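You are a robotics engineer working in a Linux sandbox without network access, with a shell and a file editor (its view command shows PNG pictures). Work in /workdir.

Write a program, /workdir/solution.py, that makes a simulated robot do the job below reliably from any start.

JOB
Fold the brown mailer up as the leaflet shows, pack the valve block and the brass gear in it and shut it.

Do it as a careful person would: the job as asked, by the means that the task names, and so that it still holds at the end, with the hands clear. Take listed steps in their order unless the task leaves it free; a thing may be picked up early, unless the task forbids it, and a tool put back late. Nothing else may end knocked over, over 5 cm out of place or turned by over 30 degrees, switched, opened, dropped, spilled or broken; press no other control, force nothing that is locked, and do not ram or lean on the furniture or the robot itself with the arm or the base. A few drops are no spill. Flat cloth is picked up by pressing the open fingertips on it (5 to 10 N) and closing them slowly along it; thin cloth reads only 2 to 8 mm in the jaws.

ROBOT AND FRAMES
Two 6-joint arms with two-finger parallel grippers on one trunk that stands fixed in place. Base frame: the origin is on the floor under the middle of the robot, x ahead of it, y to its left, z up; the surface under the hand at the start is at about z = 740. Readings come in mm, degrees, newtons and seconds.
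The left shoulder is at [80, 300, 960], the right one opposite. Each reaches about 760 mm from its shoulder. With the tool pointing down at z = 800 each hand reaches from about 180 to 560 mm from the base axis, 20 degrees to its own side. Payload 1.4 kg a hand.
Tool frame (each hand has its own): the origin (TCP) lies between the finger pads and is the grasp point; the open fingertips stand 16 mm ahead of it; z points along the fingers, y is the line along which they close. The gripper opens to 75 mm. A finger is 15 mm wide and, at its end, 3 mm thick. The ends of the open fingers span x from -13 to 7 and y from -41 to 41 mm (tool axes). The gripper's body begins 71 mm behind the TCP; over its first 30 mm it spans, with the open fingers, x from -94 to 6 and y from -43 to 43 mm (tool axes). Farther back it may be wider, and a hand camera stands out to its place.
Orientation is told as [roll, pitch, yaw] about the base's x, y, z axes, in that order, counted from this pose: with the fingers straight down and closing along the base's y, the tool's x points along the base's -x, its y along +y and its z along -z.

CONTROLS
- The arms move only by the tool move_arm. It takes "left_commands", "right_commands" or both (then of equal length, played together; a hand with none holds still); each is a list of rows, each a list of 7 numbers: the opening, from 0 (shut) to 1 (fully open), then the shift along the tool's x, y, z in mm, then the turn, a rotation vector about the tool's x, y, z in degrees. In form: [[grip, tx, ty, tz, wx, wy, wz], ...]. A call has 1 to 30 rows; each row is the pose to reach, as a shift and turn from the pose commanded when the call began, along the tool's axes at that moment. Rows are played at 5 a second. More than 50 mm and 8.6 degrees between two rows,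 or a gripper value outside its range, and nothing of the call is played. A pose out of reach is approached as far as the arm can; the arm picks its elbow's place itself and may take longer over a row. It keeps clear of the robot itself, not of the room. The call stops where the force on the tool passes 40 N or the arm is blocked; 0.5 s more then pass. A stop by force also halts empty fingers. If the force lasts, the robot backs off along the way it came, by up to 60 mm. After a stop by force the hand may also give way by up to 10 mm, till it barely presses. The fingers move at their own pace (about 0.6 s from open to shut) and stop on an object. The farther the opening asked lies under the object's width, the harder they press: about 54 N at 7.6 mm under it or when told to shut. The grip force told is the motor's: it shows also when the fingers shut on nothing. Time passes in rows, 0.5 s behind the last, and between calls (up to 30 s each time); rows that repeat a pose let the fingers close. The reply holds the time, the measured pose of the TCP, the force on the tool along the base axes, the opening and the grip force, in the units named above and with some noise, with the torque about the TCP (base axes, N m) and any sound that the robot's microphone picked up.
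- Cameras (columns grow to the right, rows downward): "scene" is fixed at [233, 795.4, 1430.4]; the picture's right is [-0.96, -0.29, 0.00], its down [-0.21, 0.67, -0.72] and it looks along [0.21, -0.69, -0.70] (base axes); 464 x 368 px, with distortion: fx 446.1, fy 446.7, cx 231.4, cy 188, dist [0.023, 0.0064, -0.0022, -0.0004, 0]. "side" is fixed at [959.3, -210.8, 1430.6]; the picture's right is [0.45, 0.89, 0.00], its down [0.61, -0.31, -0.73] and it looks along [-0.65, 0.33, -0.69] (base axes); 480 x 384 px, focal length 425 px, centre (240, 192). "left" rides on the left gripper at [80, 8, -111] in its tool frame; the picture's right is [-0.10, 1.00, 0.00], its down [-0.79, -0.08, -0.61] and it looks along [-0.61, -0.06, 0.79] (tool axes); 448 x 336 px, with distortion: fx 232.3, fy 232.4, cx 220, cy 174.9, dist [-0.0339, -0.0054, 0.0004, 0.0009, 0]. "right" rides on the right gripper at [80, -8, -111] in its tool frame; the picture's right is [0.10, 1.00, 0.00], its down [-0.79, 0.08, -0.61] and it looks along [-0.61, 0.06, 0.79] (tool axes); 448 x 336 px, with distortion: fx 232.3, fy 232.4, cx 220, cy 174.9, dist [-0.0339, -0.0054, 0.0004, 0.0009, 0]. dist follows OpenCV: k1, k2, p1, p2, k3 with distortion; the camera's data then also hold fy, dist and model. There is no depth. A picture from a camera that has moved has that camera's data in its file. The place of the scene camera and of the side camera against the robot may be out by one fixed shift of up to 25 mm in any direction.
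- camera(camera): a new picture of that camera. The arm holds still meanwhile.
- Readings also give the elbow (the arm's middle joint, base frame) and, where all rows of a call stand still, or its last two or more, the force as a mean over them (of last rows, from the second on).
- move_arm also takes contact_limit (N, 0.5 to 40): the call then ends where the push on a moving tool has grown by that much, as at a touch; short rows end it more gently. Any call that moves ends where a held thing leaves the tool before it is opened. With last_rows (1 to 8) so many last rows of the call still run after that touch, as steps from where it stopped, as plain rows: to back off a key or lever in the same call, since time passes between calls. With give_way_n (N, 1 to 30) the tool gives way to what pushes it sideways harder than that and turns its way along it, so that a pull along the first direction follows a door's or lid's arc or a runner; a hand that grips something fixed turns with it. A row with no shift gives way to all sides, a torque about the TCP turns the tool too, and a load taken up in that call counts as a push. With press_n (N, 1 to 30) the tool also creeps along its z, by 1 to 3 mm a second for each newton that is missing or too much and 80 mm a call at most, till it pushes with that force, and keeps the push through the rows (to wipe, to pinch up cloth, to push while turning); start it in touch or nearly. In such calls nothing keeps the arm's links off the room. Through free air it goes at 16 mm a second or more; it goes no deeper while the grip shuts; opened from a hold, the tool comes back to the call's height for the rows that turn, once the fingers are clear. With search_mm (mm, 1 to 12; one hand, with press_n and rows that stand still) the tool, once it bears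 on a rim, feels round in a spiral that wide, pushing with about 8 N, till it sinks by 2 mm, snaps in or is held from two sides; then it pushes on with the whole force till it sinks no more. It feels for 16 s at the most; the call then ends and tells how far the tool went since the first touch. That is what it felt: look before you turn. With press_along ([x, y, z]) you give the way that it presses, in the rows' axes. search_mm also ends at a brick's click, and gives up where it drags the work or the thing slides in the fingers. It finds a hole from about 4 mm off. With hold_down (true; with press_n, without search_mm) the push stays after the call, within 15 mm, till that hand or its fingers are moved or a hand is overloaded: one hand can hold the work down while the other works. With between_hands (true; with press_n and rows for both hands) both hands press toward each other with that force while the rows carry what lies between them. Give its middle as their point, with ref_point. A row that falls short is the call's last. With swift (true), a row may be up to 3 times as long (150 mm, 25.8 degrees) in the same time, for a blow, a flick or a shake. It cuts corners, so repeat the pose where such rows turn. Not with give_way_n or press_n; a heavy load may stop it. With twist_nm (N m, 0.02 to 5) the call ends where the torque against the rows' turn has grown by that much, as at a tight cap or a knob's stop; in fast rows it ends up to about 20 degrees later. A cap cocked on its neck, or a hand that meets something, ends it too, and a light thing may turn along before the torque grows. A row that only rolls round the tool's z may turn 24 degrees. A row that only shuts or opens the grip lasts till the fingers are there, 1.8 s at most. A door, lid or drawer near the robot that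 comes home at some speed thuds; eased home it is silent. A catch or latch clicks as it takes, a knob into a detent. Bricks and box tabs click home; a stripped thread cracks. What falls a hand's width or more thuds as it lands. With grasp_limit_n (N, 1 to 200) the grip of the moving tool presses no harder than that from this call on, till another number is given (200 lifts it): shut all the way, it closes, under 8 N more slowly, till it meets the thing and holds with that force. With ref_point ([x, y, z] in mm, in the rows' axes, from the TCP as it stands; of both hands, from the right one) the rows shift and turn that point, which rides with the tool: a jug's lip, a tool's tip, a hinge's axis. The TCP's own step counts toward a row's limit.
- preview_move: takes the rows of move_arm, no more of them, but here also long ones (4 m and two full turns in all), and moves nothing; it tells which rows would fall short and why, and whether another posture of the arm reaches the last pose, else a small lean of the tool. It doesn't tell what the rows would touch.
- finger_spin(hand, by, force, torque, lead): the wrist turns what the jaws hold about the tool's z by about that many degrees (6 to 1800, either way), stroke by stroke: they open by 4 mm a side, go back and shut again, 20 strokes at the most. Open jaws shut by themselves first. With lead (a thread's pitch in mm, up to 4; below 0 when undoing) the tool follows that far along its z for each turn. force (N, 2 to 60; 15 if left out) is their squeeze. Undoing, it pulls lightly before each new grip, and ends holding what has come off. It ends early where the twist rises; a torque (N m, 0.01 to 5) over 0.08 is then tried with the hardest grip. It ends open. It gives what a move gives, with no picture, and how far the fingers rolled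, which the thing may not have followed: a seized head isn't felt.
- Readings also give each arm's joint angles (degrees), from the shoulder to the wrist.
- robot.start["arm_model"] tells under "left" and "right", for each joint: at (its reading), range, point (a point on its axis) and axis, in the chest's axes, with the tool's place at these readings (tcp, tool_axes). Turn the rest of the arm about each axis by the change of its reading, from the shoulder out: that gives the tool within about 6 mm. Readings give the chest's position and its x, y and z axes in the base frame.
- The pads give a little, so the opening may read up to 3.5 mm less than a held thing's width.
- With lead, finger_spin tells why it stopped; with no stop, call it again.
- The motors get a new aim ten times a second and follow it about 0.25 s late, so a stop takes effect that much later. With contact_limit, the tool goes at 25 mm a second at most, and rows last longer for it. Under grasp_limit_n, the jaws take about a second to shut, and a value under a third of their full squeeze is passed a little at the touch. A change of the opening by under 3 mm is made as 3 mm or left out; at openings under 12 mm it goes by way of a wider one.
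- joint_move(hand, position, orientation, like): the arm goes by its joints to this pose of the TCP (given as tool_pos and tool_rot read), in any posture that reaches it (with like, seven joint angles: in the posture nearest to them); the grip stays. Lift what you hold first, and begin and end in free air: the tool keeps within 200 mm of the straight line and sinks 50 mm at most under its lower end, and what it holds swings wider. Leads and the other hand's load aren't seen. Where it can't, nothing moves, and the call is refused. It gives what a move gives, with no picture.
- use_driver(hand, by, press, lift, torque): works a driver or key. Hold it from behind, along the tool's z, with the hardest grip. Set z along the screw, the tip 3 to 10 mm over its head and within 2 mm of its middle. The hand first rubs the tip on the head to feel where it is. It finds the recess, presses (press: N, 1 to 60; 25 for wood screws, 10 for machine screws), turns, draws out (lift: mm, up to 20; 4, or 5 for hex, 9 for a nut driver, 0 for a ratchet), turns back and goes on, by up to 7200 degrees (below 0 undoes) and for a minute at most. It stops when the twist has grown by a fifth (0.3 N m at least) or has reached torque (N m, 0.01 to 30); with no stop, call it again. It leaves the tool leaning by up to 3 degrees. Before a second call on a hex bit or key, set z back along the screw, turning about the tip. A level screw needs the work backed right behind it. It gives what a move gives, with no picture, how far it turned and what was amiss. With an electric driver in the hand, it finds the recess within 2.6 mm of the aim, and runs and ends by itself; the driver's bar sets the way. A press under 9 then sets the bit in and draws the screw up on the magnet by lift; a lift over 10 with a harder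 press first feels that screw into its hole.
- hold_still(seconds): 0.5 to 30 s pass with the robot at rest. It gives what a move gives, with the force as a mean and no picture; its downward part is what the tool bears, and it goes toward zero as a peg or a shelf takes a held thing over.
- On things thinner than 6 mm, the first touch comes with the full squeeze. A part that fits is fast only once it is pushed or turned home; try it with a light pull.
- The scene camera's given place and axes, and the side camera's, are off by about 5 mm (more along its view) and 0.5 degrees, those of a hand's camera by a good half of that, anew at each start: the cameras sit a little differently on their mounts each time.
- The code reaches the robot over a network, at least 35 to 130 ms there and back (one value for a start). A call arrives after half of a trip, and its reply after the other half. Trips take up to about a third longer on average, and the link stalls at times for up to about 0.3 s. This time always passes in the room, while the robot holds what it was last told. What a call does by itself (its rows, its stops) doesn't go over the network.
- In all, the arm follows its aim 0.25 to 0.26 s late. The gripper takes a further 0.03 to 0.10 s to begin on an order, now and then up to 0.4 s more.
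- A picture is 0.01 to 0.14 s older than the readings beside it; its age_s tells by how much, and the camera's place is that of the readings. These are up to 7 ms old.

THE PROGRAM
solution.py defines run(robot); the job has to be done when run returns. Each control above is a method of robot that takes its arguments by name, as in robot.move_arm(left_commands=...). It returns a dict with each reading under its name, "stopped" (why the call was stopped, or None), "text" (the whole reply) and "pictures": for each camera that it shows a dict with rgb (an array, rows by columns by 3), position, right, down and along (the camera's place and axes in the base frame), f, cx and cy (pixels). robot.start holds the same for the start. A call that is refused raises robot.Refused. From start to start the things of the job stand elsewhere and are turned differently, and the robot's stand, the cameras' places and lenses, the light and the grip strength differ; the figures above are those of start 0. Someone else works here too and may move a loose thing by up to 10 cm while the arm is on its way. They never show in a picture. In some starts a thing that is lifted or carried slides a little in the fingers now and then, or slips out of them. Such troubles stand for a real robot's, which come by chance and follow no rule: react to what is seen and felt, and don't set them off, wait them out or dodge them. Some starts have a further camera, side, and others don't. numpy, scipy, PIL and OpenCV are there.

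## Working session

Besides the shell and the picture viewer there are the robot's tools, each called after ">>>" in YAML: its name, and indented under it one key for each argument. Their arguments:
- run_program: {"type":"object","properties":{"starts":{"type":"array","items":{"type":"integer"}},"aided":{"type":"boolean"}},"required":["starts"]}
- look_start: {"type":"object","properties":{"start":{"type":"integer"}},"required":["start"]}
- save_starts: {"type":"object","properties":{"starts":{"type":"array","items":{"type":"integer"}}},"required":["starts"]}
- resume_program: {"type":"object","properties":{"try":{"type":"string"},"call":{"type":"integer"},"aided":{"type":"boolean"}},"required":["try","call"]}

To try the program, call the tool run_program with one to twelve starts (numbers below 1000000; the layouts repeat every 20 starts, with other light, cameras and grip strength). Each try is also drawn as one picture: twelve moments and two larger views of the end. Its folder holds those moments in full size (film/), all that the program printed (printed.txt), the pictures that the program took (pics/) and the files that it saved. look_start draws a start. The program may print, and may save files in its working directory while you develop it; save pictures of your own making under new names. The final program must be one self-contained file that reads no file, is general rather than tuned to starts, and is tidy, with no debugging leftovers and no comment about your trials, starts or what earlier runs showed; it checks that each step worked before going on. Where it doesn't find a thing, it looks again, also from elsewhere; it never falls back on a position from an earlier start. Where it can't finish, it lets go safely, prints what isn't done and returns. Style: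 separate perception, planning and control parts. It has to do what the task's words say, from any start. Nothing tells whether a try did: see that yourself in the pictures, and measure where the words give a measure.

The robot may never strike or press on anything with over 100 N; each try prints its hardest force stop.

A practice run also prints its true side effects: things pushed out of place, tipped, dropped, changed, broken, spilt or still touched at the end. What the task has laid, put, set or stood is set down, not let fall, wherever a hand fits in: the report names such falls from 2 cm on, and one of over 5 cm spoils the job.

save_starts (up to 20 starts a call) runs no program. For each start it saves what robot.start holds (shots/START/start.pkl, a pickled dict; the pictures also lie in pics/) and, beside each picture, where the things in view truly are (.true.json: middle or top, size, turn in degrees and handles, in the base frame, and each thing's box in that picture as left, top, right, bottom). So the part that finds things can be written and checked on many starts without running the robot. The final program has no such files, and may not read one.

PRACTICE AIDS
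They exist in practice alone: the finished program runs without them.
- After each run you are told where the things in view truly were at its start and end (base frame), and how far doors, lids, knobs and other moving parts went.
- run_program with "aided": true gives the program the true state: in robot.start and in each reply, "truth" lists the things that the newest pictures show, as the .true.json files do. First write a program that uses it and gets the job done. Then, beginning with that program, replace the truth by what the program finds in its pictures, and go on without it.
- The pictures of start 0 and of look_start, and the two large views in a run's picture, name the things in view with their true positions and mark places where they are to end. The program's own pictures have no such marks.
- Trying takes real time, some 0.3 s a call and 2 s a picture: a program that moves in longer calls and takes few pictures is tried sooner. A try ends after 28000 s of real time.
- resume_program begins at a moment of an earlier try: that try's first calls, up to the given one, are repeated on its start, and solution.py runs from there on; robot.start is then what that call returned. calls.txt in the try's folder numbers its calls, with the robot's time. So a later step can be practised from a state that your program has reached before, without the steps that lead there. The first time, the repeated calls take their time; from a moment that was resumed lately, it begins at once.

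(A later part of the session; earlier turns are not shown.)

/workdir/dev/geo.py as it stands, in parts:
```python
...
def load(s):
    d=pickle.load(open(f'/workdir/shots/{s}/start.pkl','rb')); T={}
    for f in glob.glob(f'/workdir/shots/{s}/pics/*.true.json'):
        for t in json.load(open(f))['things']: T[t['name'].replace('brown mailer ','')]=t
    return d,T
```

```bash
cd /workdir && wc -l src/*.py dev/*.py && ls runs
```

```text
  109 src/a_geometry.py
  167 src/b_models.py
  153 src/c_perception.py
   50 src/d_planning.py
  131 src/e_control.py
   42 dev/an1.py
   18 dev/an2.py
   24 dev/an3.py
    8 dev/an4.py
  107 dev/base.py
   34 dev/chk.py
   14 dev/d1.py
   17 dev/d2.py
   51 dev/dbg.py
   11 dev/e1.py
   13 dev/e2.py
   16 dev/e3.py
   25 dev/e4.py
   20 dev/e5.py
   10 dev/e6.py
   31 dev/e7.py
   71 dev/fit0.py
   19 dev/geo.py
   14 dev/mont.py
   10 dev/sum.py
   45 dev/x1.py
   35 dev/x2.py
   22 dev/x3.py
 1267 total
002_start17
003_start17
004_start17
005_start17
006_start17
007_start17
008_start17
009_start18
010_start17
011_start17
012_start17
013_start10
013_start17
014_start17
015_start17
016_start10
016_start17
017_start10
017_start17
018_start17
019_start17
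```

```bash
cd /workdir && cat src/a_geometry.py src/b_models.py
```

```text
"""Fold a roll-end mailer, pack a valve block and a brass gear in it and shut it."""
from typing import NamedTuple

import cv2
import numpy as np
from scipy.optimize import least_squares
from scipy.spatial.transform import Rotation

# ======================================================================
# Geometry: poses are 4 x 4 matrices; lengths are in mm, angles in degrees
# ======================================================================

HANDS = ("left", "right")
SIDE = {"left": 1, "right": -1}
OTHER = {"left": "right", "right": "left"}
X, Y, Z = np.eye(3)
POINTING_DOWN = np.diag([-1.0, 1.0, -1.0])


def cos(a):
    return np.cos(np.radians(a))


def sin(a):
    return np.sin(np.radians(a))


def unit(v):
    v = np.asarray(v, float)
    return v / np.maximum(np.linalg.norm(v, axis=-1, keepdims=True), 1e-9)


def turn(axis, angle):
    """Rotation matrix about a unit axis."""
    x, y, z = axis
    k = np.array([[0, -z, y], [z, 0, -x], [-y, x, 0]])
    return np.eye(3) + sin(angle) * k + (1 - cos(angle)) * k @ k


def from_rotvec(v):
    angle = np.linalg.norm(v)
    return turn(np.asarray(v) / angle, angle) if angle > 1e-9 else np.eye(3)


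def to_rotvec(rot):
    return Rotation.from_matrix(rot).as_rotvec(degrees=True)


def from_rpy(roll, pitch, yaw):
    return turn(Z, yaw) @ turn(Y, pitch) @ turn(X, roll) @ POINTING_DOWN


def to_rpy(rot):
    return Rotation.from_matrix(rot @ POINTING_DOWN).as_euler("xyz", degrees=True)


def pose(position=(0, 0, 0), rot=None):
    m = np.eye(4)
    m[:3, 3] = position
    if rot is not None:
        m[:3, :3] = rot
    return m


def pose_about(point, rot):
    """The motion that turns by rot about a point."""
    return pose(point - rot @ point, rot)


def small_motion(x):
    """A pose from a shift and a rotation vector."""
    return pose(x[:3], from_rotvec(x[3:]))


def motion_vector(m):
    return np.r_[m[:3, 3], to_rotvec(m[:3, :3])]


def on_table(x, y, yaw, height):
    return pose((x, y, height), turn(Z, yaw))


def between(a, b, share):
    """The pose that lies a share of the way from a to b."""
    spin = to_rotvec(a[:3, :3].T @ b[:3, :3])
    return pose(a[:3, 3] + share * (b[:3, 3] - a[:3, 3]), a[:3, :3] @ from_rotvec(share * spin))


def inverse(m):
    return pose(-m[:3, :3].T @ m[:3, 3], m[:3, :3].T)


def apply(m, points):
    return np.asarray(points, float) @ m[:3, :3].T + m[:3, 3]


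def nearest_rotation(m):
    u, _, vt = np.linalg.svd(m)
    return u @ vt


def yaw_of(m):
    return np.degrees(np.arctan2(m[1, 0], m[0, 0]))


def wrap(angle, period=360.0):
    return (angle + period / 2) % period - period / 2


# ======================================================================
# Models of the mailer and of the robot
# ======================================================================
# The mailer's frame lies in the middle of its floor panel, on the table:
# u (x) points to the lid, v (y) to the left, z up.

TABLE = 740.0
CARD = 3.0
HALF_DEPTH, HALF_WIDTH = 56.5, 98.2
WALL = 62.7
EAR_HINGE, EAR = 95.0, 52.0
LID, HALF_LID, TUCK = 109.8, 86.7, 58.0
WALL_TOP, INNER_WALL = 6.7, 60.0
SIDE_REACH = HALF_WIDTH + WALL + 0.5 + WALL_TOP + INNER_WALL


def _mirrored(half):
    return half + [(u, -v) for u, v in reversed(half)]


def _blank():
    """name -> (parent, point on the crease, crease axis, outline in the flat blank)"""
    d, top = HALF_DEPTH, HALF_DEPTH + WALL
    notch = [(-top, 10), (-top + 7, 7), (-top + 10, 0.1)]
    panels = {
        "floor": (None, None, None, _mirrored([(-d, HALF_WIDTH), (d, HALF_WIDTH)])),
        "front": ("floor", (-d, 0), Y, _mirrored(notch[::-1] + [(-top, 95), (-d, 95)])),
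        "back": ("floor", (d, 0), -Y, _mirrored([(d, 95), (top, 95)])),
        "lid": ("back", (top, 0), -Y, _mirrored([(top, HALF_LID), (229, HALF_LID)])),
        "tuck": ("lid", (229, 0), -Y, _mirrored([(229, 82), (269, 82), (277, 79), (283, 73), (286, 64)])),
    }
    ear = [(59.5, 95), (59.5, 147), (102, 147), (116.5, 123), (117.5, 95)]
    wing = [(121, HALF_LID), (124, 100), (135, 116), (149, 129), (169, 141), (204, 141), (222, HALF_LID)]
    outer = [(-57.5, HALF_WIDTH), (-57.5, 161.4), (57.5, 161.4), (57.5, HALF_WIDTH)]
    rim = [(-54.5, 161.4), (-54.5, 168.1), (54.5, 168.1), (54.5, 161.4)]
    edge = [(52, 228), (40.5, 228), (38, 231), (22, 231), (19.5, 228)]
    inner = [(-54.5, 168.1), (54.5, 168.1)] + edge + [(-u, v) for u, v in reversed(edge)]
    for hand, s in SIDE.items():
        for name, parent, hinge, outline in (
                ("front ear", "front", EAR_HINGE, [(-u, v) for u, v in ear]),
                ("back ear", "back", EAR_HINGE, ear),
                ("wing", "lid", HALF_LID, wing),
                ("outer", "floor", HALF_WIDTH, outer),
                ("rim", f"{hand} outer", 161.4, rim),
                ("inner", f"{hand} rim", 168.1, inner)):
            panels[f"{hand} {name}"] = (parent, (0, s * hinge), s * X, [(u, s * v) for u, v in outline])
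    return panels


PANELS = _blank()
CREASES = [name for name in PANELS if name != "floor"]
OUTLINES = {name: np.array([(u, v, CARD / 2) for u, v in p[3]]) for name, p in PANELS.items()}


class Mailer:
    """Where the mailer lies and how far each crease is folded."""

    def __init__(self, frame, angles=None):
        self.frame = frame
        self.angles = dict.fromkeys(CREASES, 0.0)
        self.angles.update(angles or {})

    def folded(self, angles):
        return Mailer(self.frame, {**self.angles, **angles})

    def panel_poses(self):
        """name -> motion that takes the flat blank's points of that panel to the base frame"""
        poses = {"floor": self.frame}
        for name in CREASES:
            parent, point, axis, _ = PANELS[name]
            poses[name] = poses[parent] @ pose_about(np.array([*point, CARD / 2]), turn(axis, self.angles[name]))
        return poses


class ArmModel:
    """Forward and inverse kinematics of one arm."""

    JOINTS = [0, 1, 3, 4, 5, 6]
    STIFFNESS = np.array([200, 190, 200, 14.5, 14.5, 6.5])  # N m / rad, motors and links together
    FRICTION = np.array([0.05, 0.22, 0.16, 0.6, 0.65, 0.55])  # degrees by which a moving joint trails

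    def __init__(self, model, chest):
        self.at, self.range, points, axes = (np.array(model[k], float)[self.JOINTS]
                                             for k in ("at", "range", "point", "axis"))
        self.points, self.axes = points + chest, unit(axes)
        self.tool = pose(np.add(model["tcp"], chest), nearest_rotation(np.array(model["tool_axes"]).T))

    def chain(self, joints):
        """The tool's pose and each joint's point and axis."""
        m, points, axes = np.eye(4), [], []
        for point, axis, angle in zip(self.points, self.axes, joints - self.at):
            points.append(apply(m, point))
            axes.append(m[:3, :3] @ axis)
            m = m @ pose_about(point, turn(axis, angle))
        return m @ self.tool, np.array(points), np.array(axes)

    def deflection(self, joints, point, force):
        """By how much the joints must be told to go further, so that a point pushes with a force."""
        _, points, axes = self.chain(joints)
        return np.degrees(np.cross(axes, (point - points) / 1000) @ force / self.STIFFNESS)

    def links(self, joints):
        """Convex pieces that hold the arm's links and its camera."""
        tool, points, _ = self.chain(joints)
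        stick = [apply(tool, _cuboid((-20, 100), (-22, 22), (-140, -105)))]
        ball = 42 * np.vstack([np.eye(3), -np.eye(3), _cuboid(*[(-0.65, 0.65)] * 3)])
        return stick + [np.vstack([a + ball, b + ball]) for a, b in zip(points[1:], points[2:])]

    def solve(self, goal, joints=None):
        """Joint angles for a tool pose, and by how much they miss it."""
        joints = self.at.copy() if joints is None else np.array(joints, float)
        for _ in range(40):
            tool, points, axes = self.chain(joints)
            error = np.r_[goal[:3, 3] - tool[:3, 3], 200 * np.radians(to_rotvec(goal[:3, :3] @ tool[:3, :3].T))]
            if np.linalg.norm(error) < 0.05:
                break
            jac = np.vstack([np.cross(axes, tool[:3, 3] - points).T, 200 * axes.T])
            step = np.degrees(np.linalg.solve(jac.T @ jac + 25 * np.eye(6), jac.T @ error))
            joints = np.clip(joints + step * min(1.0, 25 / np.abs(step).max()), *self.range.T)
        return joints, np.linalg.norm(error)


class Calibration:
    """How an arm and its camera truly stand against what the motors read."""

    SPREAD = np.array([0.6, 0.5, 0.6, 0.8, 1.1, 1.0, 2.0, 2.0, 2.0, 0.3, 0.3, 0.3])
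    SAG = np.array([0, 0, 0.004, 0.005, 0.002, 0])
    WEIGHT_AT = np.array([-30.0, 0, -110])

    def __init__(self, model, errors=np.zeros(12)):
        """errors: six joint offsets, then the camera's shift and turn on its mount"""
        self.model, self.errors = model, errors

    def offsets(self, joints):
        """True joint angles less those read."""
        tool, points, axes = self.model.chain(joints)
        return self.errors[:6] + self.SAG * (np.cross(apply(tool, self.WEIGHT_AT) - points, -Z) * axes).sum(1)

    def correction(self, joints):
        """The motion from the tool's pose as read to its true pose."""
        return self.model.chain(joints + self.offsets(joints))[0] @ inverse(self.model.chain(joints)[0])

    def camera(self, joints, reported):
        return self.correction(joints) @ reported @ small_motion(self.errors[6:])


def _cuboid(x, y, z):
    return np.array([(a, b, c) for a in x for b in y for c in z], float)


# Sections through a finger: z in the tool's frame, x of its sloping back, thickness.
FINGER = [(16, -5, 3), (-10, -26, 6), (-37, -50, 17), (-58, -90, 28), (-71, -90, 29)]
TIP = np.array([0.5, 0.0, 16.0])
OPENING = 75.0
CAMERA_AT, CAMERA_ALONG = np.array([80.0, 0, -111]), np.array([-0.61, 0, 0.79])


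def hand_parts(width):
    """Convex pieces of a hand in its tool frame."""
    parts = []
    for s in (1, -1):
        sections = [_cuboid((back, 6), (s * width / 2, s * (width / 2 + thick)), (z,)) for z, back, thick in FINGER]
        parts += [np.vstack(pair) for pair in zip(sections, sections[1:])]
    return parts + [_cuboid((-90, 6), (-30, 30), (-71, -61)), _cuboid((-94, 6), (-45, 45), (-101, -71)),
                    _cuboid((-73, -13), (-30, 30), (-200, -101))]
```

```bash
cd /workdir && cat src/c_perception.py src/d_planning.py src/e_control.py
```

```text
# ======================================================================
# Perception
# ======================================================================


class View:
    """A picture, where its camera stood, and which of its pixels the robot hides."""

    def __init__(self, picture, hand=None, joints=None):
        self.hand, self.joints = hand, joints
        self.rgb = picture["rgb"]
        axes = np.c_[picture["right"], picture["down"], picture["along"]]
        self.reported = self.pose = pose(picture["position"], nearest_rotation(axes))
        self.focal = np.array([picture["f"], picture.get("fy", picture["f"])])
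        self.centre = np.array([picture["cx"], picture["cy"]])
        self.dist = np.array(picture.get("dist", np.zeros(5)), float)
        logs = np.log(self.rgb.astype(np.float32) + 10)
        self.warmth = logs[..., 0] - (logs[..., 1] + logs[..., 2]) / 2
        self.light = logs.mean(2)
        self.hidden = np.zeros(self.light.shape, np.uint8)

    def project(self, points, at=None):
        """Pixels and depths of points of the base frame."""
        local = apply(inverse(self.pose if at is None else at), points)
        depth = local[..., 2]
        x, y = np.moveaxis(local[..., :2] / np.maximum(depth, 1.0)[..., None], -1, 0)
        k1, k2, p1, p2, k3 = self.dist
        r = np.minimum(x * x + y * y, 2.5)
        gain = 1 + r * (k1 + r * (k2 + r * k3))
        bent = np.stack([x * gain + 2 * p1 * x * y + p2 * (r + 2 * x * x),
                         y * gain + 2 * p2 * x * y + p1 * (r + 2 * y * y)], -1)
        return bent * self.focal + self.centre, depth

    def hide(self, parts, margin):
        """Marks the pixels that these convex bodies cover."""
        covered = np.zeros_like(self.hidden)
        for part in parts:
            pixels, depth = self.project(part)
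            if (depth > 5).sum() >= 3:
                hull = cv2.convexHull(np.clip(pixels[depth > 5], -3000, 3000).astype(np.int32))
                cv2.fillConvexPoly(covered, hull, 1)
        self.hidden |= cv2.dilate(covered, np.ones((2 * margin + 1,) * 2, np.uint8))

    def sample(self, image, pixels):
        """Values of an image at pixels, and whether these can be seen."""
        maps = np.clip(pixels, -99, 9999).astype(np.float32).reshape(-1, pixels.shape[-2], 2)
        values = cv2.remap(image, maps, None, cv2.INTER_LINEAR, borderMode=cv2.BORDER_REPLICATE)
        seen = cv2.remap(self.hidden, maps, None, cv2.INTER_NEAREST, borderValue=1) == 0
        return values.reshape(pixels.shape[:-1] + image.shape[2:]), seen.reshape(pixels.shape[:-1])


def _edge_samples(step=4.0):
    """Points along the panels' borders: panel, point and outward direction in the flat blank."""
    panels, points, outward = [], [], []
    for index, outline in enumerate(OUTLINES.values()):
        following = np.roll(outline, -1, 0)
        normal = np.sign(np.cross(outline, following).sum(0)[2]) * Z
        for a, b in zip(outline, following):
            count = int(np.linalg.norm(b - a) // step)
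            panels += [index] * count
            points += [a + (b - a) * (k + 0.5) / count for k in range(count)]
            outward += [np.cross(unit(b - a), normal)] * count
    return np.array(panels), np.array(points), np.array(outward)


def _within(outline, points):
    """Which points lie inside a polygon."""
    x, y = points[..., 0, None], points[..., 1, None]
    a, b = outline, np.roll(outline, -1, 0)
    crossing = a[:, 0] + (y - a[:, 1]) * (b[:, 0] - a[:, 0]) / (b[:, 1] - a[:, 1] + 1e-9)
    return (((a[:, 1] > y) != (b[:, 1] > y)) & (x < crossing)).sum(-1) % 2 == 1


EDGE_PANEL, EDGE_POINT, EDGE_OUTWARD = _edge_samples()
ON_RIM_OF_BLANK = ~np.any([_within(outline, EDGE_POINT + reach * EDGE_OUTWARD)
                           for outline in OUTLINES.values() for reach in (2, 5, 8)], 0)


def find_steps(view, image, pixels, normals, reach, least):
    """How far along each normal the image drops most steeply, and where it does so clearly."""
    steps = np.arange(-reach - 3, reach + 3.01, 0.5)
    line = pixels[:, None] + steps[:, None] * normals[:, None]
    across = normals[:, None, ::-1] * (1, -1)
    profiles, seen = view.sample(image, np.array([line + k * across for k in (-1.5, 0, 1.5)]))
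    drop = cv2.filter2D(profiles.mean(0), -1, np.array([[1, 1, 1, 1, 0.7, 0, -0.7, -1, -1, -1, -1]]) / 4.7)
    usable = cv2.erode(seen[1].astype(np.uint8), np.ones((1, 11), np.uint8)) > 0
    drop[~usable | (np.abs(steps) > reach)] = 0
    best = np.clip(np.argmax(drop * np.exp(-0.35 * (steps / reach) ** 2), 1), 1, len(steps) - 2)
    before, peak, after = (drop[np.arange(len(best)), best + k] for k in (-1, 0, 1))
    offsets = steps[best] + 0.5 * np.clip(0.5 * (before - after) / (before - 2 * peak + after - 1e-9), -1, 1)
    return offsets, (peak > least) & (before > 0) & (after > 0)


class Sighting:
    """The pose of a hand's camera against the flat blank, fitted to the blank's outline."""

    def __init__(self, view, frame, place):
        """place: numbers the spots where the blank has lain"""
        self.view, self.place = view, place
        points = apply(frame, EDGE_POINT[ON_RIM_OF_BLANK])
        outward = EDGE_OUTWARD[ON_RIM_OF_BLANK] @ frame[:3, :3].T
        camera = view.pose
        for reach in (40, 30, 20, 12, 8, 5, 4, 4):
            pixels, depth = view.project(points, camera)
            along = unit(view.project(points + np.cross(Z, outward), camera)[0] - pixels)
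            normals = along[:, ::-1] * (1, -1)
            normals *= np.sign(((view.project(points + outward, camera)[0] - pixels) * normals).sum(1))[:, None]
            thickness = np.abs(((view.project(points + Z * CARD / 2, camera)[0] - pixels) * normals).sum(1))
            offsets, found = find_steps(view, view.warmth, pixels, normals, reach, 0.12)
            found &= depth > 30
            targets = pixels + normals * (offsets - thickness)[:, None]

            def misses(x):
                moved = view.project(points[found], camera @ small_motion(x))[0]
                return ((moved - targets[found]) * normals[found]).sum(1)

            for _ in range(4):
                miss = misses(np.zeros(6))
                jac = np.array([(misses(0.01 * e) - miss) / 0.01 for e in np.eye(6)]).T
                weighted = jac.T / (1 + (6 * miss / reach) ** 2)
                information = weighted @ jac + np.diag([1, 1, 1, 10, 10, 10]) * reach ** 2 / 500
                camera = camera @ small_motion(-np.linalg.solve(information, weighted @ miss))
        self.camera = inverse(frame) @ camera
        self.support = int((np.abs(miss) < 1).sum())
        self.good = self.support > 70 and self.support > 0.7 * len(miss)
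        spread = np.linalg.inv(information) + np.diag([0.5, 0.5, 0.5, 0.15, 0.15, 0.15]) ** 2
        self.weight = np.linalg.cholesky(np.linalg.inv(spread)).T


def calibrate(calibrations, frames, sightings):
    """Both arms' calibrations and the blank's frames that agree best with the sightings."""
    def unpack(x):
        fitted = {hand: Calibration(calibrations[hand].model, x[12 * k:12 * k + 12]) for k, hand in enumerate(HANDS)}
        return fitted, [on_table(*spot, TABLE) for spot in x[24:].reshape(-1, 3)]

    known = {}

    def camera(calibration, view):
        key = id(view), calibration.errors.tobytes()
        if key not in known:
            known[key] = calibration.camera(view.joints, view.reported)
        return known[key]

    def misses(x):
        fitted, spots = unpack(x)
        rows = [s.weight @ motion_vector(inverse(spots[s.place] @ s.camera) @ camera(fitted[s.view.hand], s.view))
                for s in sightings]
        return np.concatenate(rows + [x[:24] / np.tile(Calibration.SPREAD, 2), (x - start)[24:] / 100])

    start = np.concatenate([calibrations[hand].errors for hand in HANDS] + [(*f[:2, 3], yaw_of(f)) for f in frames])
    return unpack(least_squares(misses, start, loss="soft_l1", f_scale=2.5, max_nfev=10).x)


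# ======================================================================
# Planning: tool poses for the left hand in the mailer's frame; the right hand mirrors them
# ======================================================================

MIRROR = np.diag([1.0, -1.0, 1.0, 1.0])


def attitude(lean, swing=0.0, spin=0.0):
    """The hand leans outward by lean, that lean is swung toward the robot, and the hand spins about its fingers."""
    return turn(Z, swing) @ turn(X, -lean) @ from_rpy(0, 0, spin)


class Way(NamedTuple):
    """A way point: the tool's pose, the opening, and the force with which a point of the tool pushes."""
    pose: np.ndarray
    opening: float
    force: np.ndarray = np.zeros(3)
    point: np.ndarray = TIP

    def shifted(self, shift):
        return self._replace(pose=pose(shift) @ self.pose)

    def pushing(self, force):
        return self._replace(force=np.array(force, float))

    def toward(self, other, share):
        rot = between(self.pose, other.pose, share)[:3, :3]
        opening, force, point, place = (a + share * (b - a) for a, b in zip(
            (*self[1:], apply(self.pose, self.point)), (*other[1:], apply(other.pose, other.point))))
        return Way(pose(place - rot @ point, rot), opening, force, point)


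def fingertip_at(place, rot, opening=0.0, finger=1):
    """The way point that puts the inner edge of one fingertip at a place."""
    point = TIP + finger * opening / 2 * Y
    return Way(pose(np.array(place, float) - rot @ point, rot), opening, point=point)


def placed(hand, frame, path):
    """A path planned for the left hand, for this hand in the base frame."""
    flip = np.eye(4) if hand == "left" else MIRROR
    return [Way(frame @ flip @ way.pose @ flip, way.opening, (frame @ flip)[:3, :3] @ way.force, apply(flip, way.point))
            for way in path]


def looking_at(target, distance, rot):
    """The tool pose that aims the hand's camera at a point."""
    return pose(target - rot @ (CAMERA_AT + distance * CAMERA_ALONG), rot)


# ======================================================================
# Control
# ======================================================================


class Trouble(Exception):
    """A step did not go as planned."""


class Hand:
    """One arm: what it last read and what it was last told."""

    def __init__(self, name, start):
        self.name = name
        self.model = ArmModel(start["arm_model"][name], np.array(start["chest position"]))
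        self.calibration = Calibration(self.model)
        self.read(start)
        self.halt(min(self.width, OPENING))

    def read(self, reply):
        self.reading = pose(reply[f"{self.name}_tool_pos"], from_rpy(*reply[f"{self.name}_tool_rot"]))
        self.joints = np.array(reply[f"{self.name}_joint angles"])[ArmModel.JOINTS]
        self.width = reply[f"{self.name}_gripper_width"]
        self.squeeze = reply[f"{self.name}_gripper_force"]
        self.force = np.array(reply[f"{self.name}_ft_force"])

    @property
    def pose(self):
        """Where the tool truly is."""
        return self.calibration.correction(self.joints) @ self.reading

    def halt(self, opening):
        """The command now stands where the tool is."""
        self.command, self.aim = self.reading, Way(self.pose, opening)
        self.aimed_joints, self.heading = self.joints + self.calibration.offsets(self.joints), np.zeros(6)

    def command_for(self, way, slow=True):
        """The pose to command next: it makes up for calibration, friction and the force wanted."""
        joints = self.model.solve(way.pose, self.aimed_joints)[0]
        self.heading = np.clip(self.heading + (joints - self.aimed_joints) / 0.4, -1, 1) * slow
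        lead = (self.model.FRICTION * self.heading - self.calibration.offsets(joints)
                + self.model.deflection(joints, apply(way.pose, way.point), way.force))
        self.aim, self.aimed_joints = way, joints
        return self.model.chain(joints + lead)[0] @ inverse(self.model.chain(joints)[0]) @ way.pose


class Body:
    """Moves the hands through true poses and takes pictures."""

    def __init__(self, robot):
        self.robot = robot
        self.hands = {name: Hand(name, robot.start) for name in HANDS}
        self.cameras = set(robot.start["pictures"])
        self.heard = []

    def __getitem__(self, name):
        return self.hands[name]

    def _take_in(self, reply):
        for hand in self.hands.values():
            hand.read(reply)
        self.heard += [str(value) for key, value in reply.items() if "sound" in key and value]

    @staticmethod
    def _rows(last, path, step, spin):
        """A path cut into way points of one row each."""
        rows = []
        for way in path:
            change = motion_vector(inverse(last.pose) @ way.pose)
            count = 1 + int(max(np.linalg.norm(change[:3]) / step, np.linalg.norm(change[3:]) / spin,
                                np.linalg.norm(way.force - last.force) / 4))
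            rows += [last.toward(way, k / count) for k in range(1, count + 1)]
            last = way
        return rows

    def _send(self, order, names, **arguments):
        try:
            reply = order(**arguments)
            self._take_in(reply)
            reasons = [reply["stopped"]] + [f"{key}: {value}" for key, value in reply.items() if "out of reach" in key]
        except self.robot.Refused as refusal:
            reasons = [str(refusal)]
        for reason in filter(None, reasons):
            for name in names:
                self[name].halt(self[name].aim.opening)
            raise Trouble(f"a move did not get through ({reason})")

    def follow(self, paths, step=10.0, spin=5.0, **options):
        """Plays a path for each hand named; step and spin limit the mm and degrees of a row."""
        rows = {name: self._rows(self[name].aim, path, step, spin) for name, path in paths.items()}
        count = max(map(len, rows.values()))
        for first in range(0, count, 30):
            arguments = {}
            for name, ways in rows.items():
                hand, origin = self[name], inverse(self[name].command)
                arguments[f"{name}_commands"] = table = []
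                for way in (ways + ways[-1:] * (count - len(ways)))[first:first + 30]:
                    hand.command = hand.command_for(way)
                    grip = float(np.clip(way.opening / OPENING, 0, 1))
                    table.append([grip] + motion_vector(origin @ hand.command).tolist())
            self._send(self.robot.move_arm, rows, **arguments, **options)

    def move(self, name, *path, **options):
        self.follow({name: path}, **options)

    def grip(self, name, opening, **options):
        self.move(name, *[self[name].aim._replace(opening=opening)] * 3, **options)

    def jump(self, name, way):
        """Through free air, by the joints; the opening stays."""
        hand = self[name]
        hand.command = hand.command_for(way._replace(opening=hand.aim.opening), slow=False)
        self._send(self.robot.joint_move, [name], hand=name, position=hand.command[:3, 3].tolist(),
                   orientation=to_rpy(hand.command[:3, :3]).tolist())

    def wait(self, seconds=0.5):
        self._take_in(self.robot.hold_still(seconds=seconds))

    def look(self, camera):
        picture = self.robot.camera(camera=camera)["pictures"][camera]
        if camera in HANDS:
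            view = View(picture, camera, self[camera].joints)
            view.pose = self[camera].calibration.camera(view.joints, view.reported)
        else:
            view = View(picture)
        for name, hand in self.hands.items():
            parts = [apply(hand.pose, part) for part in hand_parts(hand.width)]
            view.hide(parts[:-1] if name == camera else parts + hand.model.links(hand.joints), 7)
        return view
```

```bash
cd /workdir && cat dev/build.sh dev/dbg.py dev/x1.py dev/x3.py dev/chk.py
```

```text
#!/bin/bash
# dev/build.sh [experiment file] [state pickle]: builds solution.py
cd /workdir
cat src/[a-z]_*.py > solution.py
if [ -n "$1" ]; then
  cat dev/dbg.py >> solution.py
  if [ -n "$2" ]; then echo "STATE='$(base64 -w0 $2)'" >> solution.py; fi
  cat $1 >> solution.py
fi
python3 -c "import solution"


# ---------------------------------------------------------------- development helpers
import pickle, base64, time, traceback
np.set_printoptions(precision=1, suppress=True, linewidth=200)
AB = {'front wall': 'front', 'back wall': 'back', 'lid': 'lid', 'tuck flap': 'tuck'}
for _h in HANDS:
    AB.update({f'{_h} front ear': f'{_h} front ear', f'{_h} back ear': f'{_h} back ear', f'{_h} outer wall': f'{_h} outer',
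               f'{_h} wall top': f'{_h} rim', f'{_h} inner wall': f'{_h} inner', f'{_h} lid wing': f'{_h} wing'})
def short(n): return ''.join(x[0] for x in n.split()) if ' ' in n else n[0].upper()
class Spy:
    def __init__(s, robot, n=0):
        s.r = robot; s.start = robot.start; s.Refused = robot.Refused; s.n = n; s.T = {}; s.last = dict(robot.start); s.take(robot.start)
    def take(s, r):
        s.last.update(r)
        for t in r.get('truth', []): s.T[t['name'].replace('brown mailer ', '')] = t
    def __getattr__(s, name):
        def call(**kw):
            if name != 'preview_move' or True: s.n += 1
            r = getattr(s.r, name)(**kw); s.take(r)
            extra = {k: v for k, v in r.items() if not k.startswith(('left_', 'right_', 'chest', 'truth', 'pict', 'text', 'time', 'stopped', 'taken', 'left joints', 'right joints'))}
            if extra or r.get('stopped'): print(f'#{s.n} EXTRA', str(extra)[:200], r.get('stopped'))
            return r
        return call
    def frame(s):
        m = s.T['brown mailer']; return on_table(*m['centre'][:2], m['yaw'] + 90, TABLE)
    def angles(s): return {v: s.T[k]['now'] for k, v in AB.items() if k in s.T}
    def state(s):
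        m = s.T.get('brown mailer')
        if not m: return ''
        return f"{[round(x) for x in m['centre']]} y{m['yaw']+90:.0f} t{m['tilt']} " + ' '.join(f"{short(k)}={v:.0f}" for k, v in s.angles().items() if abs(v) >= .5)
def show(body, frame, h, tag=''):
    H = body[h]; tip = H.aim.point; I = inverse(frame); r = lambda v: ' '.join(f'{x:.1f}' for x in v)
    print(f"#{body.robot.n} {tag} {h[0]} tip={r(apply(I @ H.pose, tip))} err={r(apply(I @ H.pose, tip) - apply(I @ H.aim.pose, tip))} F={r(H.force @ frame[:3, :3])} w={H.width:.0f}/{H.squeeze:.0f} | {body.robot.state()}")
def save(name, body, **more):
    import sys, types
    m = types.ModuleType('sol'); m.__dict__.update(globals()); sys.modules['sol'] = m
    for v in list(globals().values()):
        if isinstance(v, type) and v.__module__ == __name__: v.__module__ = 'sol'
    spy = body.robot; body.robot = None
    pickle.dump(dict(body=body, n=spy.n, T=spy.T, **more), open(f'{name}.pkl', 'wb')); body.robot = spy
    print('SAVED', name, spy.n)
def restore(robot):
    import io
    class U(pickle.Unpickler):
        def find_class(s, m, n): return globals()[n] if m == 'sol' else super().find_class(m, n)
    d = U(io.BytesIO(base64.b64decode(STATE))).load(); spy = Spy(robot, d['n']); spy.T = {**d['T'], **spy.T}; d['body'].robot = spy
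    return d
def run(robot):
    try: main(robot)
    except Exception: print(traceback.format_exc()[-700:])
PARK = Way(pose((260, 430, 950), from_rpy(0, 0, 0)), OPENING)
def survey_poses(hand, frame):
    out = []
    for lean, swing, spin, dist, at in ((5, 0, 0, 260, (40, 30)), (45, 0, 0, 260, (60, 40)), (50, 10, -70, 240, (30, 40)), (25, -30, 80, 250, (30, 50)), (35, 60, -10, 250, (30, 40)), (5, 0, -110, 250, (40, 30))):
        out.append(Way(looking_at(np.array([*at, 0.]), dist, attitude(lean, swing, spin)), OPENING))
    return placed(hand, pose(frame[:3, 3]), out)
def main(robot):
    body = Body(Spy(robot)); spy = body.robot
    body.follow({h: placed(h, np.eye(4), [PARK]) for h in HANDS}, step=40)
    body.look('scene'); F = spy.frame(); S = []
    for h in HANDS:
        for p in survey_poses(h, F):
            if p.pose[2, 3] < 800: p.pose[2, 3] = 800
            body.jump(h, p)
            s = Sighting(body.look(h), F, 0)
            if s.good: S.append(s)
        body.jump(h, placed(h, np.eye(4), [PARK])[0])
    cal, (F2,) = calibrate({h: body[h].calibration for h in HANDS}, [F], S)
    for h in HANDS: body[h].calibration = cal[h]
    body.look('scene'); body.wait()
    save('s1', body, F=F2, F0=F)
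    OUT = []
    for y in (60, 200):
      for att in ((0, 0, 0), (0, 0, -90), (0, 0, 80), (45, 0, 0), (45, 90, 0), (45, 90, -90), (30, 90, -90), (45, 50, 0)):
        for z in (760, 860):
            goal = pose((400, y, z), attitude(*att)); H = body['left']
            rows = [goal] + [pose((-k * 8, 0, 0)) @ goal for k in range(1, 30)]
            r = robot.preview_move(left_commands=[[0.] + motion_vector(inverse(H.command) @ g).tolist() for g in rows])
            OUT.append(dict(y=y, att=att, z=z, r={k: v for k, v in r.items() if k != 'truth'}))
    pickle.dump(OUT, open('prev.pkl', 'wb'))
    F = F2
    P = lambda h, *w: placed(h, F, w)
    hold = fingertip_at((-20, 40, 4), attitude(35, 30, 0))
    body.jump('right', P('right', hold.shifted(50 * Z))[0]); body.grip('right', 0)
    body.move('right', *P('right', hold.shifted(6 * Z))); show(body, F, 'right', 'above')
    for d in (0, 6, 12, 18): body.move('right', *P('right', hold.pushing(-d * Z))); show(body, F, 'right', f'press {d}')
    R = attitude(10); u = 85
    tip = lambda v, z, R=R: fingertip_at((u, v, z), R, 75)
    body.jump('left', P('left', tip(154, 50))[0]); body.move('left', *P('left', tip(154, 8))); show(body, F, 'left', 'above')
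    body.move('left', *P('left', tip(154, .5).pushing(-3 * Z))); show(body, F, 'left', 'down')
    for f in (0, 4, 8): body.move('left', *P('left', tip(147, .5).pushing((0, -f - 2, -2)))); show(body, F, 'left', f'f{f}')
    for a in (5, 10, 15, 20, 25, 30, 35, 40, 45): body.move('left', *P('left', tip(95 + 52 * cos(a), .5 + 52 * sin(a)).pushing((0, -8 * cos(a), -8 * sin(a))))); show(body, F, 'left', f'a{a}')
    body.move('left', *P('left', tip(160, 35))); show(body, F, 'left', 'off')
    body.look('scene'); body.wait()
    save('s2', body, F=F)
def wall(a, h, v, off): return (56.5 + h * cos(a) + off * sin(a), v, max(4, 1.5 + h * sin(a) - off * cos(a)))
def main(robot):
    d = restore(robot); body, F = d['body'], d['F']; body.robot.n = 87
    F = F @ on_table(0, -2, -.7, 0)
    P = lambda h, *w: placed(h, F, w)
    def go(w, tag, **kw): body.move('left', *P('left', w), **kw); show(body, F, 'left', tag)
    R = attitude(58, 30)
    go(fingertip_at((85, 168, 30), R, 75), 'pre'); go(fingertip_at((88, 160, 5), R, 75), 'low')
    for a, v, lean, sw, sp in ((0, 112, 58, 30, 0), (10, 102, 62, 30, 0), (20, 88, 68, 30, 0), (30, 85, 70, 28, 0), (45, 85, 72, 22, 10), (60, 85, 70, 20, 20)):
        go(fingertip_at(wall(a, 46, v, 1.5), attitude(lean, sw, sp), 75), f'a{a}', step=6)
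    body.look('scene')
    go(fingertip_at(wall(30, 46, 85, 1.5), attitude(70, 28), 75), 'back')
    go(fingertip_at(wall(24, 46, 85, 1.5), attitude(68, 28), 75), 'back')
    go(fingertip_at((80, 175, 25), attitude(62, 28), 75), 'out')
    body.grip('left', 0); save('s3', body, F=F)
    go(fingertip_at((105, 165, 20), attitude(62, 0)), 'pre')
    for a, lean, sw in ((24, 62, 0), (40, 70, -5), (55, 75, -15), (70, 75, -15), (90, 68, -15), (105, 60, -15)):
        go(fingertip_at(wall(a, 50, 82, 7), attitude(lean, sw)), f'a{a}', step=6); show(body, F, 'right')
    body.look('scene')
    for a, lean, sw in ((70, 75, -15), (45, 72, -10)): go(fingertip_at(wall(a, 50, 82, 7), attitude(lean, sw)), f'a{a}')
    go(fingertip_at((100, 175, 30), attitude(70, 0)), 'out')
    save('s4', body, F=F)
import sys,glob,pickle
sys.path.insert(0,'/workdir/dev')
for f in sorted(glob.glob('/workdir/src/[a-z]_*.py')): exec(open(f).read())
from scipy.spatial import ConvexHull
np.set_printoptions(precision=1,suppress=True,linewidth=220)
_st=pickle.load(open('/workdir/shots/17/start.pkl','rb'))
ARMS={h:ArmModel(_st['arm_model'][h],np.array([0,0,960.])) for h in HANDS}
GRID={}
for n,o in OUTLINES.items():
    g=np.stack(np.meshgrid(np.arange(-120,290,2.5),np.arange(-232,233,2.5),[1.5]),-1).reshape(-1,3)
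    GRID[n]=np.vstack([g[_within(o,g)],o,EDGE_POINT[EDGE_PANEL==list(OUTLINES).index(n)]])
def parts(w):
    return hand_parts(w)+[_cuboid((70,98),(-20,20),(-134,-106)),_cuboid((-20,80),(-12,12),(-128,-112))]
_H={}
def hulls(w):
    w=round(w)
    if w not in _H: _H[w]=[ConvexHull(p).equations for p in parts(w)]
    return _H[w]
def short(n): return ''.join(x[0] for x in n.split()) if ' ' in n else n
def clear(T,w,M,lim=6):
    out={}
    for n,P in M.panel_poses().items():
        q=apply(inverse(T)@P,GRID[n]); q=q[np.linalg.norm(q-[0,0,-70],axis=1)<175]
        if len(q):
            D=np.array([(q@e[:,:3].T+e[:,3]).max(1).min() for e in hulls(w)])-1.5
            if D.min()<lim: out[short(n)]=f"{D.min():.0f}@{'abcdABCDpyWKS'[D.argmin()]}"
    return out
def report(hand,way,M,tag='',q=None):
    T,w=way[:2]; a=ARMS[hand]; q,e=a.solve(T,q); P=np.vstack([apply(T,p) for p in parts(w)])
    far=apply(inverse(T),P)[:,2]<-20
    m=np.minimum(q-a.range[:,0],a.range[:,1]-q)
    pts=a.chain(q)[1]; low=P[P[:,2]<870]
    print(f"{tag:>8} miss={e:.0f} q={q.round().astype(int)} marg={m.min():.0f}(j{m.argmin()}) low={P[far,2].min()-740:.0f} xmin={low[:,0].min():.0f} xmax={P[:,0].max():.0f} wrist={pts[3].round().astype(int)}",' '.join(f'{k}:{v}' for k,v in clear(T,w,M).items()))
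    return q
```

View /workdir/start0/pics/000_scene.png

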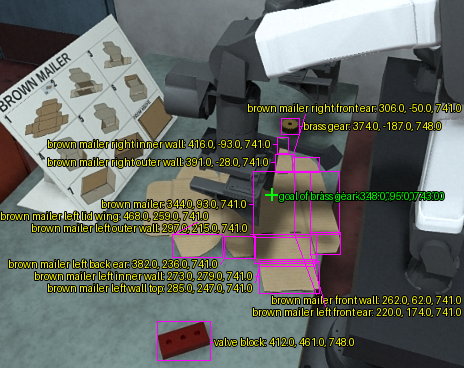

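```bash
cd /workdir && ls runs/019_start17 runs/019_start17/film && cat runs/019_start17/printed.txt | cut -c1-200 && python3 -c "
import json
d=json.load(open('shots/17/pics/000_scene.true.json')) if False else None
import glob;print(glob.glob('shots/17/*'),glob.glob('shots/17/pics/*'))"
```

```text
runs/019_start17:
calls.txt
film
film.png
pics
printed.txt
s3.pkl
solution.py

runs/019_start17/film:
00_0s.png
01_5s.png
02_16s.png
03_21s.png
04_26s.png
05_38s.png
06_43s.png
07_56s.png
08_62s.png
09_65s.png
10_77s.png
11_79s.png
#88 pre l tip=79.8 169.3 27.1 err=-5.2 1.3 -2.9 F=3.5 1.8 -2.0 w=75/0 | [379, 2, 741] y-9 t0 lbe=16
#89 low l tip=84.5 159.6 5.1 err=-3.5 -0.4 0.1 F=-2.8 -0.2 1.8 w=75/0 | [379, 2, 741] y-9 t0 lbe=16
#90 a0 l tip=101.5 112.5 3.9 err=-1.0 0.5 -0.1 F=-4.1 -0.2 1.5 w=75/0 | [379, 2, 741] y-9 t0 lbe=29
#91 a10 l tip=99.3 105.6 4.5 err=-2.8 3.6 -3.5 F=-0.2 2.4 -0.2 w=75/0 | [379, 2, 741] y-9 t0 lbe=31
#92 a20 l tip=100.5 97.4 4.0 err=0.3 9.4 -11.8 F=-0.6 5.7 0.5 w=75/0 | [380, 2, 741] y-9 t0 B=3 lbe=31
#93 a30 l tip=101.2 96.6 7.8 err=4.2 11.6 -15.4 F=-1.0 4.6 -3.9 w=75/0 | [380, 2, 742] y-9 t0 B=7 lbe=33
#94 a45 l tip=100.7 96.8 15.1 err=10.6 11.8 -17.9 F=-2.8 1.2 -4.7 w=75/1 | [380, 2, 743] y-9 t1 F=1 B=14 lbe=33
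#95 a60 l tip=96.2 98.6 21.2 err=15.4 13.6 -19.4 F=4.5 3.5 -9.6 w=75/0 | [379, 3, 744] y-8 t2 F=2 B=19 lbe=34 ro=1
#97 back l tip=100.6 95.1 10.5 err=3.5 10.1 -12.7 F=4.2 4.9 -5.4 w=75/0 | [380, 3, 741] y-9 t0 F=1 B=12 lbe=33 ro=1
#98 back l tip=104.1 93.5 10.8 err=5.0 8.5 -8.1 F=0.8 3.7 -5.7 w=75/0 | [381, 2, 741] y-10 t0 F=1 B=12 lbe=34 ro=1
#99 out l tip=80.1 174.5 24.3 err=0.1 -0.5 -0.7 F=0.6 0.5 -3.1 w=75/0 | [380, 3, 741] y-9 t0 F=1 B=4 lbe=17 ro=1
SAVED s3 100
#101 pre l tip=108.5 164.3 17.0 err=3.5 -0.7 -3.0 F=-2.9 -1.0 3.1 w=0/36 | [380, 3, 741] y-9 t0 F=1 B=4 lbe=17 ro=1
#102 a24 l tip=107.1 89.0 5.4 err=2.0 7.0 -10.0 F=7.1 9.2 -3.9 w=0/36 | [381, 2, 741] y-10 t0 F=1 B=7 L=-1 lbe=46 ro=0
#102  r tip=-24.7 -43.9 -3.4 err=-5.2 -5.7 -7.4 F=-0.8 -6.4 24.4 w=0/35 | [381, 2, 741] y-10 t0 F=1 B=7 L=-1 lbe=46 ro=0
#103 a40 l tip=108.8 88.2 9.8 err=9.5 6.2 -18.5 F=-1.5 1.2 -2.7 w=0/36 | [382, 1, 742] y-11 t0 F=1 B=14 L=-1 lbe=39 ro=0
#103  r tip=-24.0 -44.2 -3.5 err=-4.4 -6.0 -7.5 F=-0.3 -4.6 23.0 w=0/35 | [382, 1, 742] y-11 t0 F=1 B=14 L=-1 lbe=39 ro=0
#104 EXTRA {'left hand out of reach, approached as far as the arm can': "row 1 (row 1: the arm can't take that pose from this posture; short by 5.0 mm and 4.0 degrees)"} None
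ft', w), **kw); show(body, F, 'left', tag)
                          ~~~~~~~~~^^^^^^^^^^^^^^^^^^^^^^^^^^^^^
  File "solution.py", line 583, in move
    self.follow({name: path}, **options)
    ~~~~~~~~~~~^^^^^^^^^^^^^^^^^^^^^^^^^
  File "solution.py", line 580, in follow
    self._send(self.robot.move_arm, rows, **arguments, **options)
    ~~~~~~~~~~^^^^^^^^^^^^^^^^^^^^^^^^^^^^^^^^^^^^^^^^^^^^^^^^^^^
  File "solution.py", line 565, in _send
    raise Trouble(f"a move did not get through ({reason})")
sol.Trouble: a move did not get through (left hand out of reach, approached as far as the arm can: row 1 (row 1: the arm can't take that pose from this posture; short by 5.0 mm and 4.0 degrees))

['shots/17/start.pkl', 'shots/17/pics'] ['shots/17/pics/000_scene.png', 'shots/17/pics/000_left.json', 'shots/17/pics/000_left.png', 'shots/17/pics/000_side.true.json', 'shots/17/pics/000_scene.json', 'shots/17/pics/000_scene.true.json', 'shots/17/pics/000_right.true.json', 'shots/17/pics/000_right.png', 'shots/17/pics/000_left.true.json', 'shots/17/pics/000_side.json', 'shots/17/pics/000_right.json', 'shots/17/pics/000_side.png']
```

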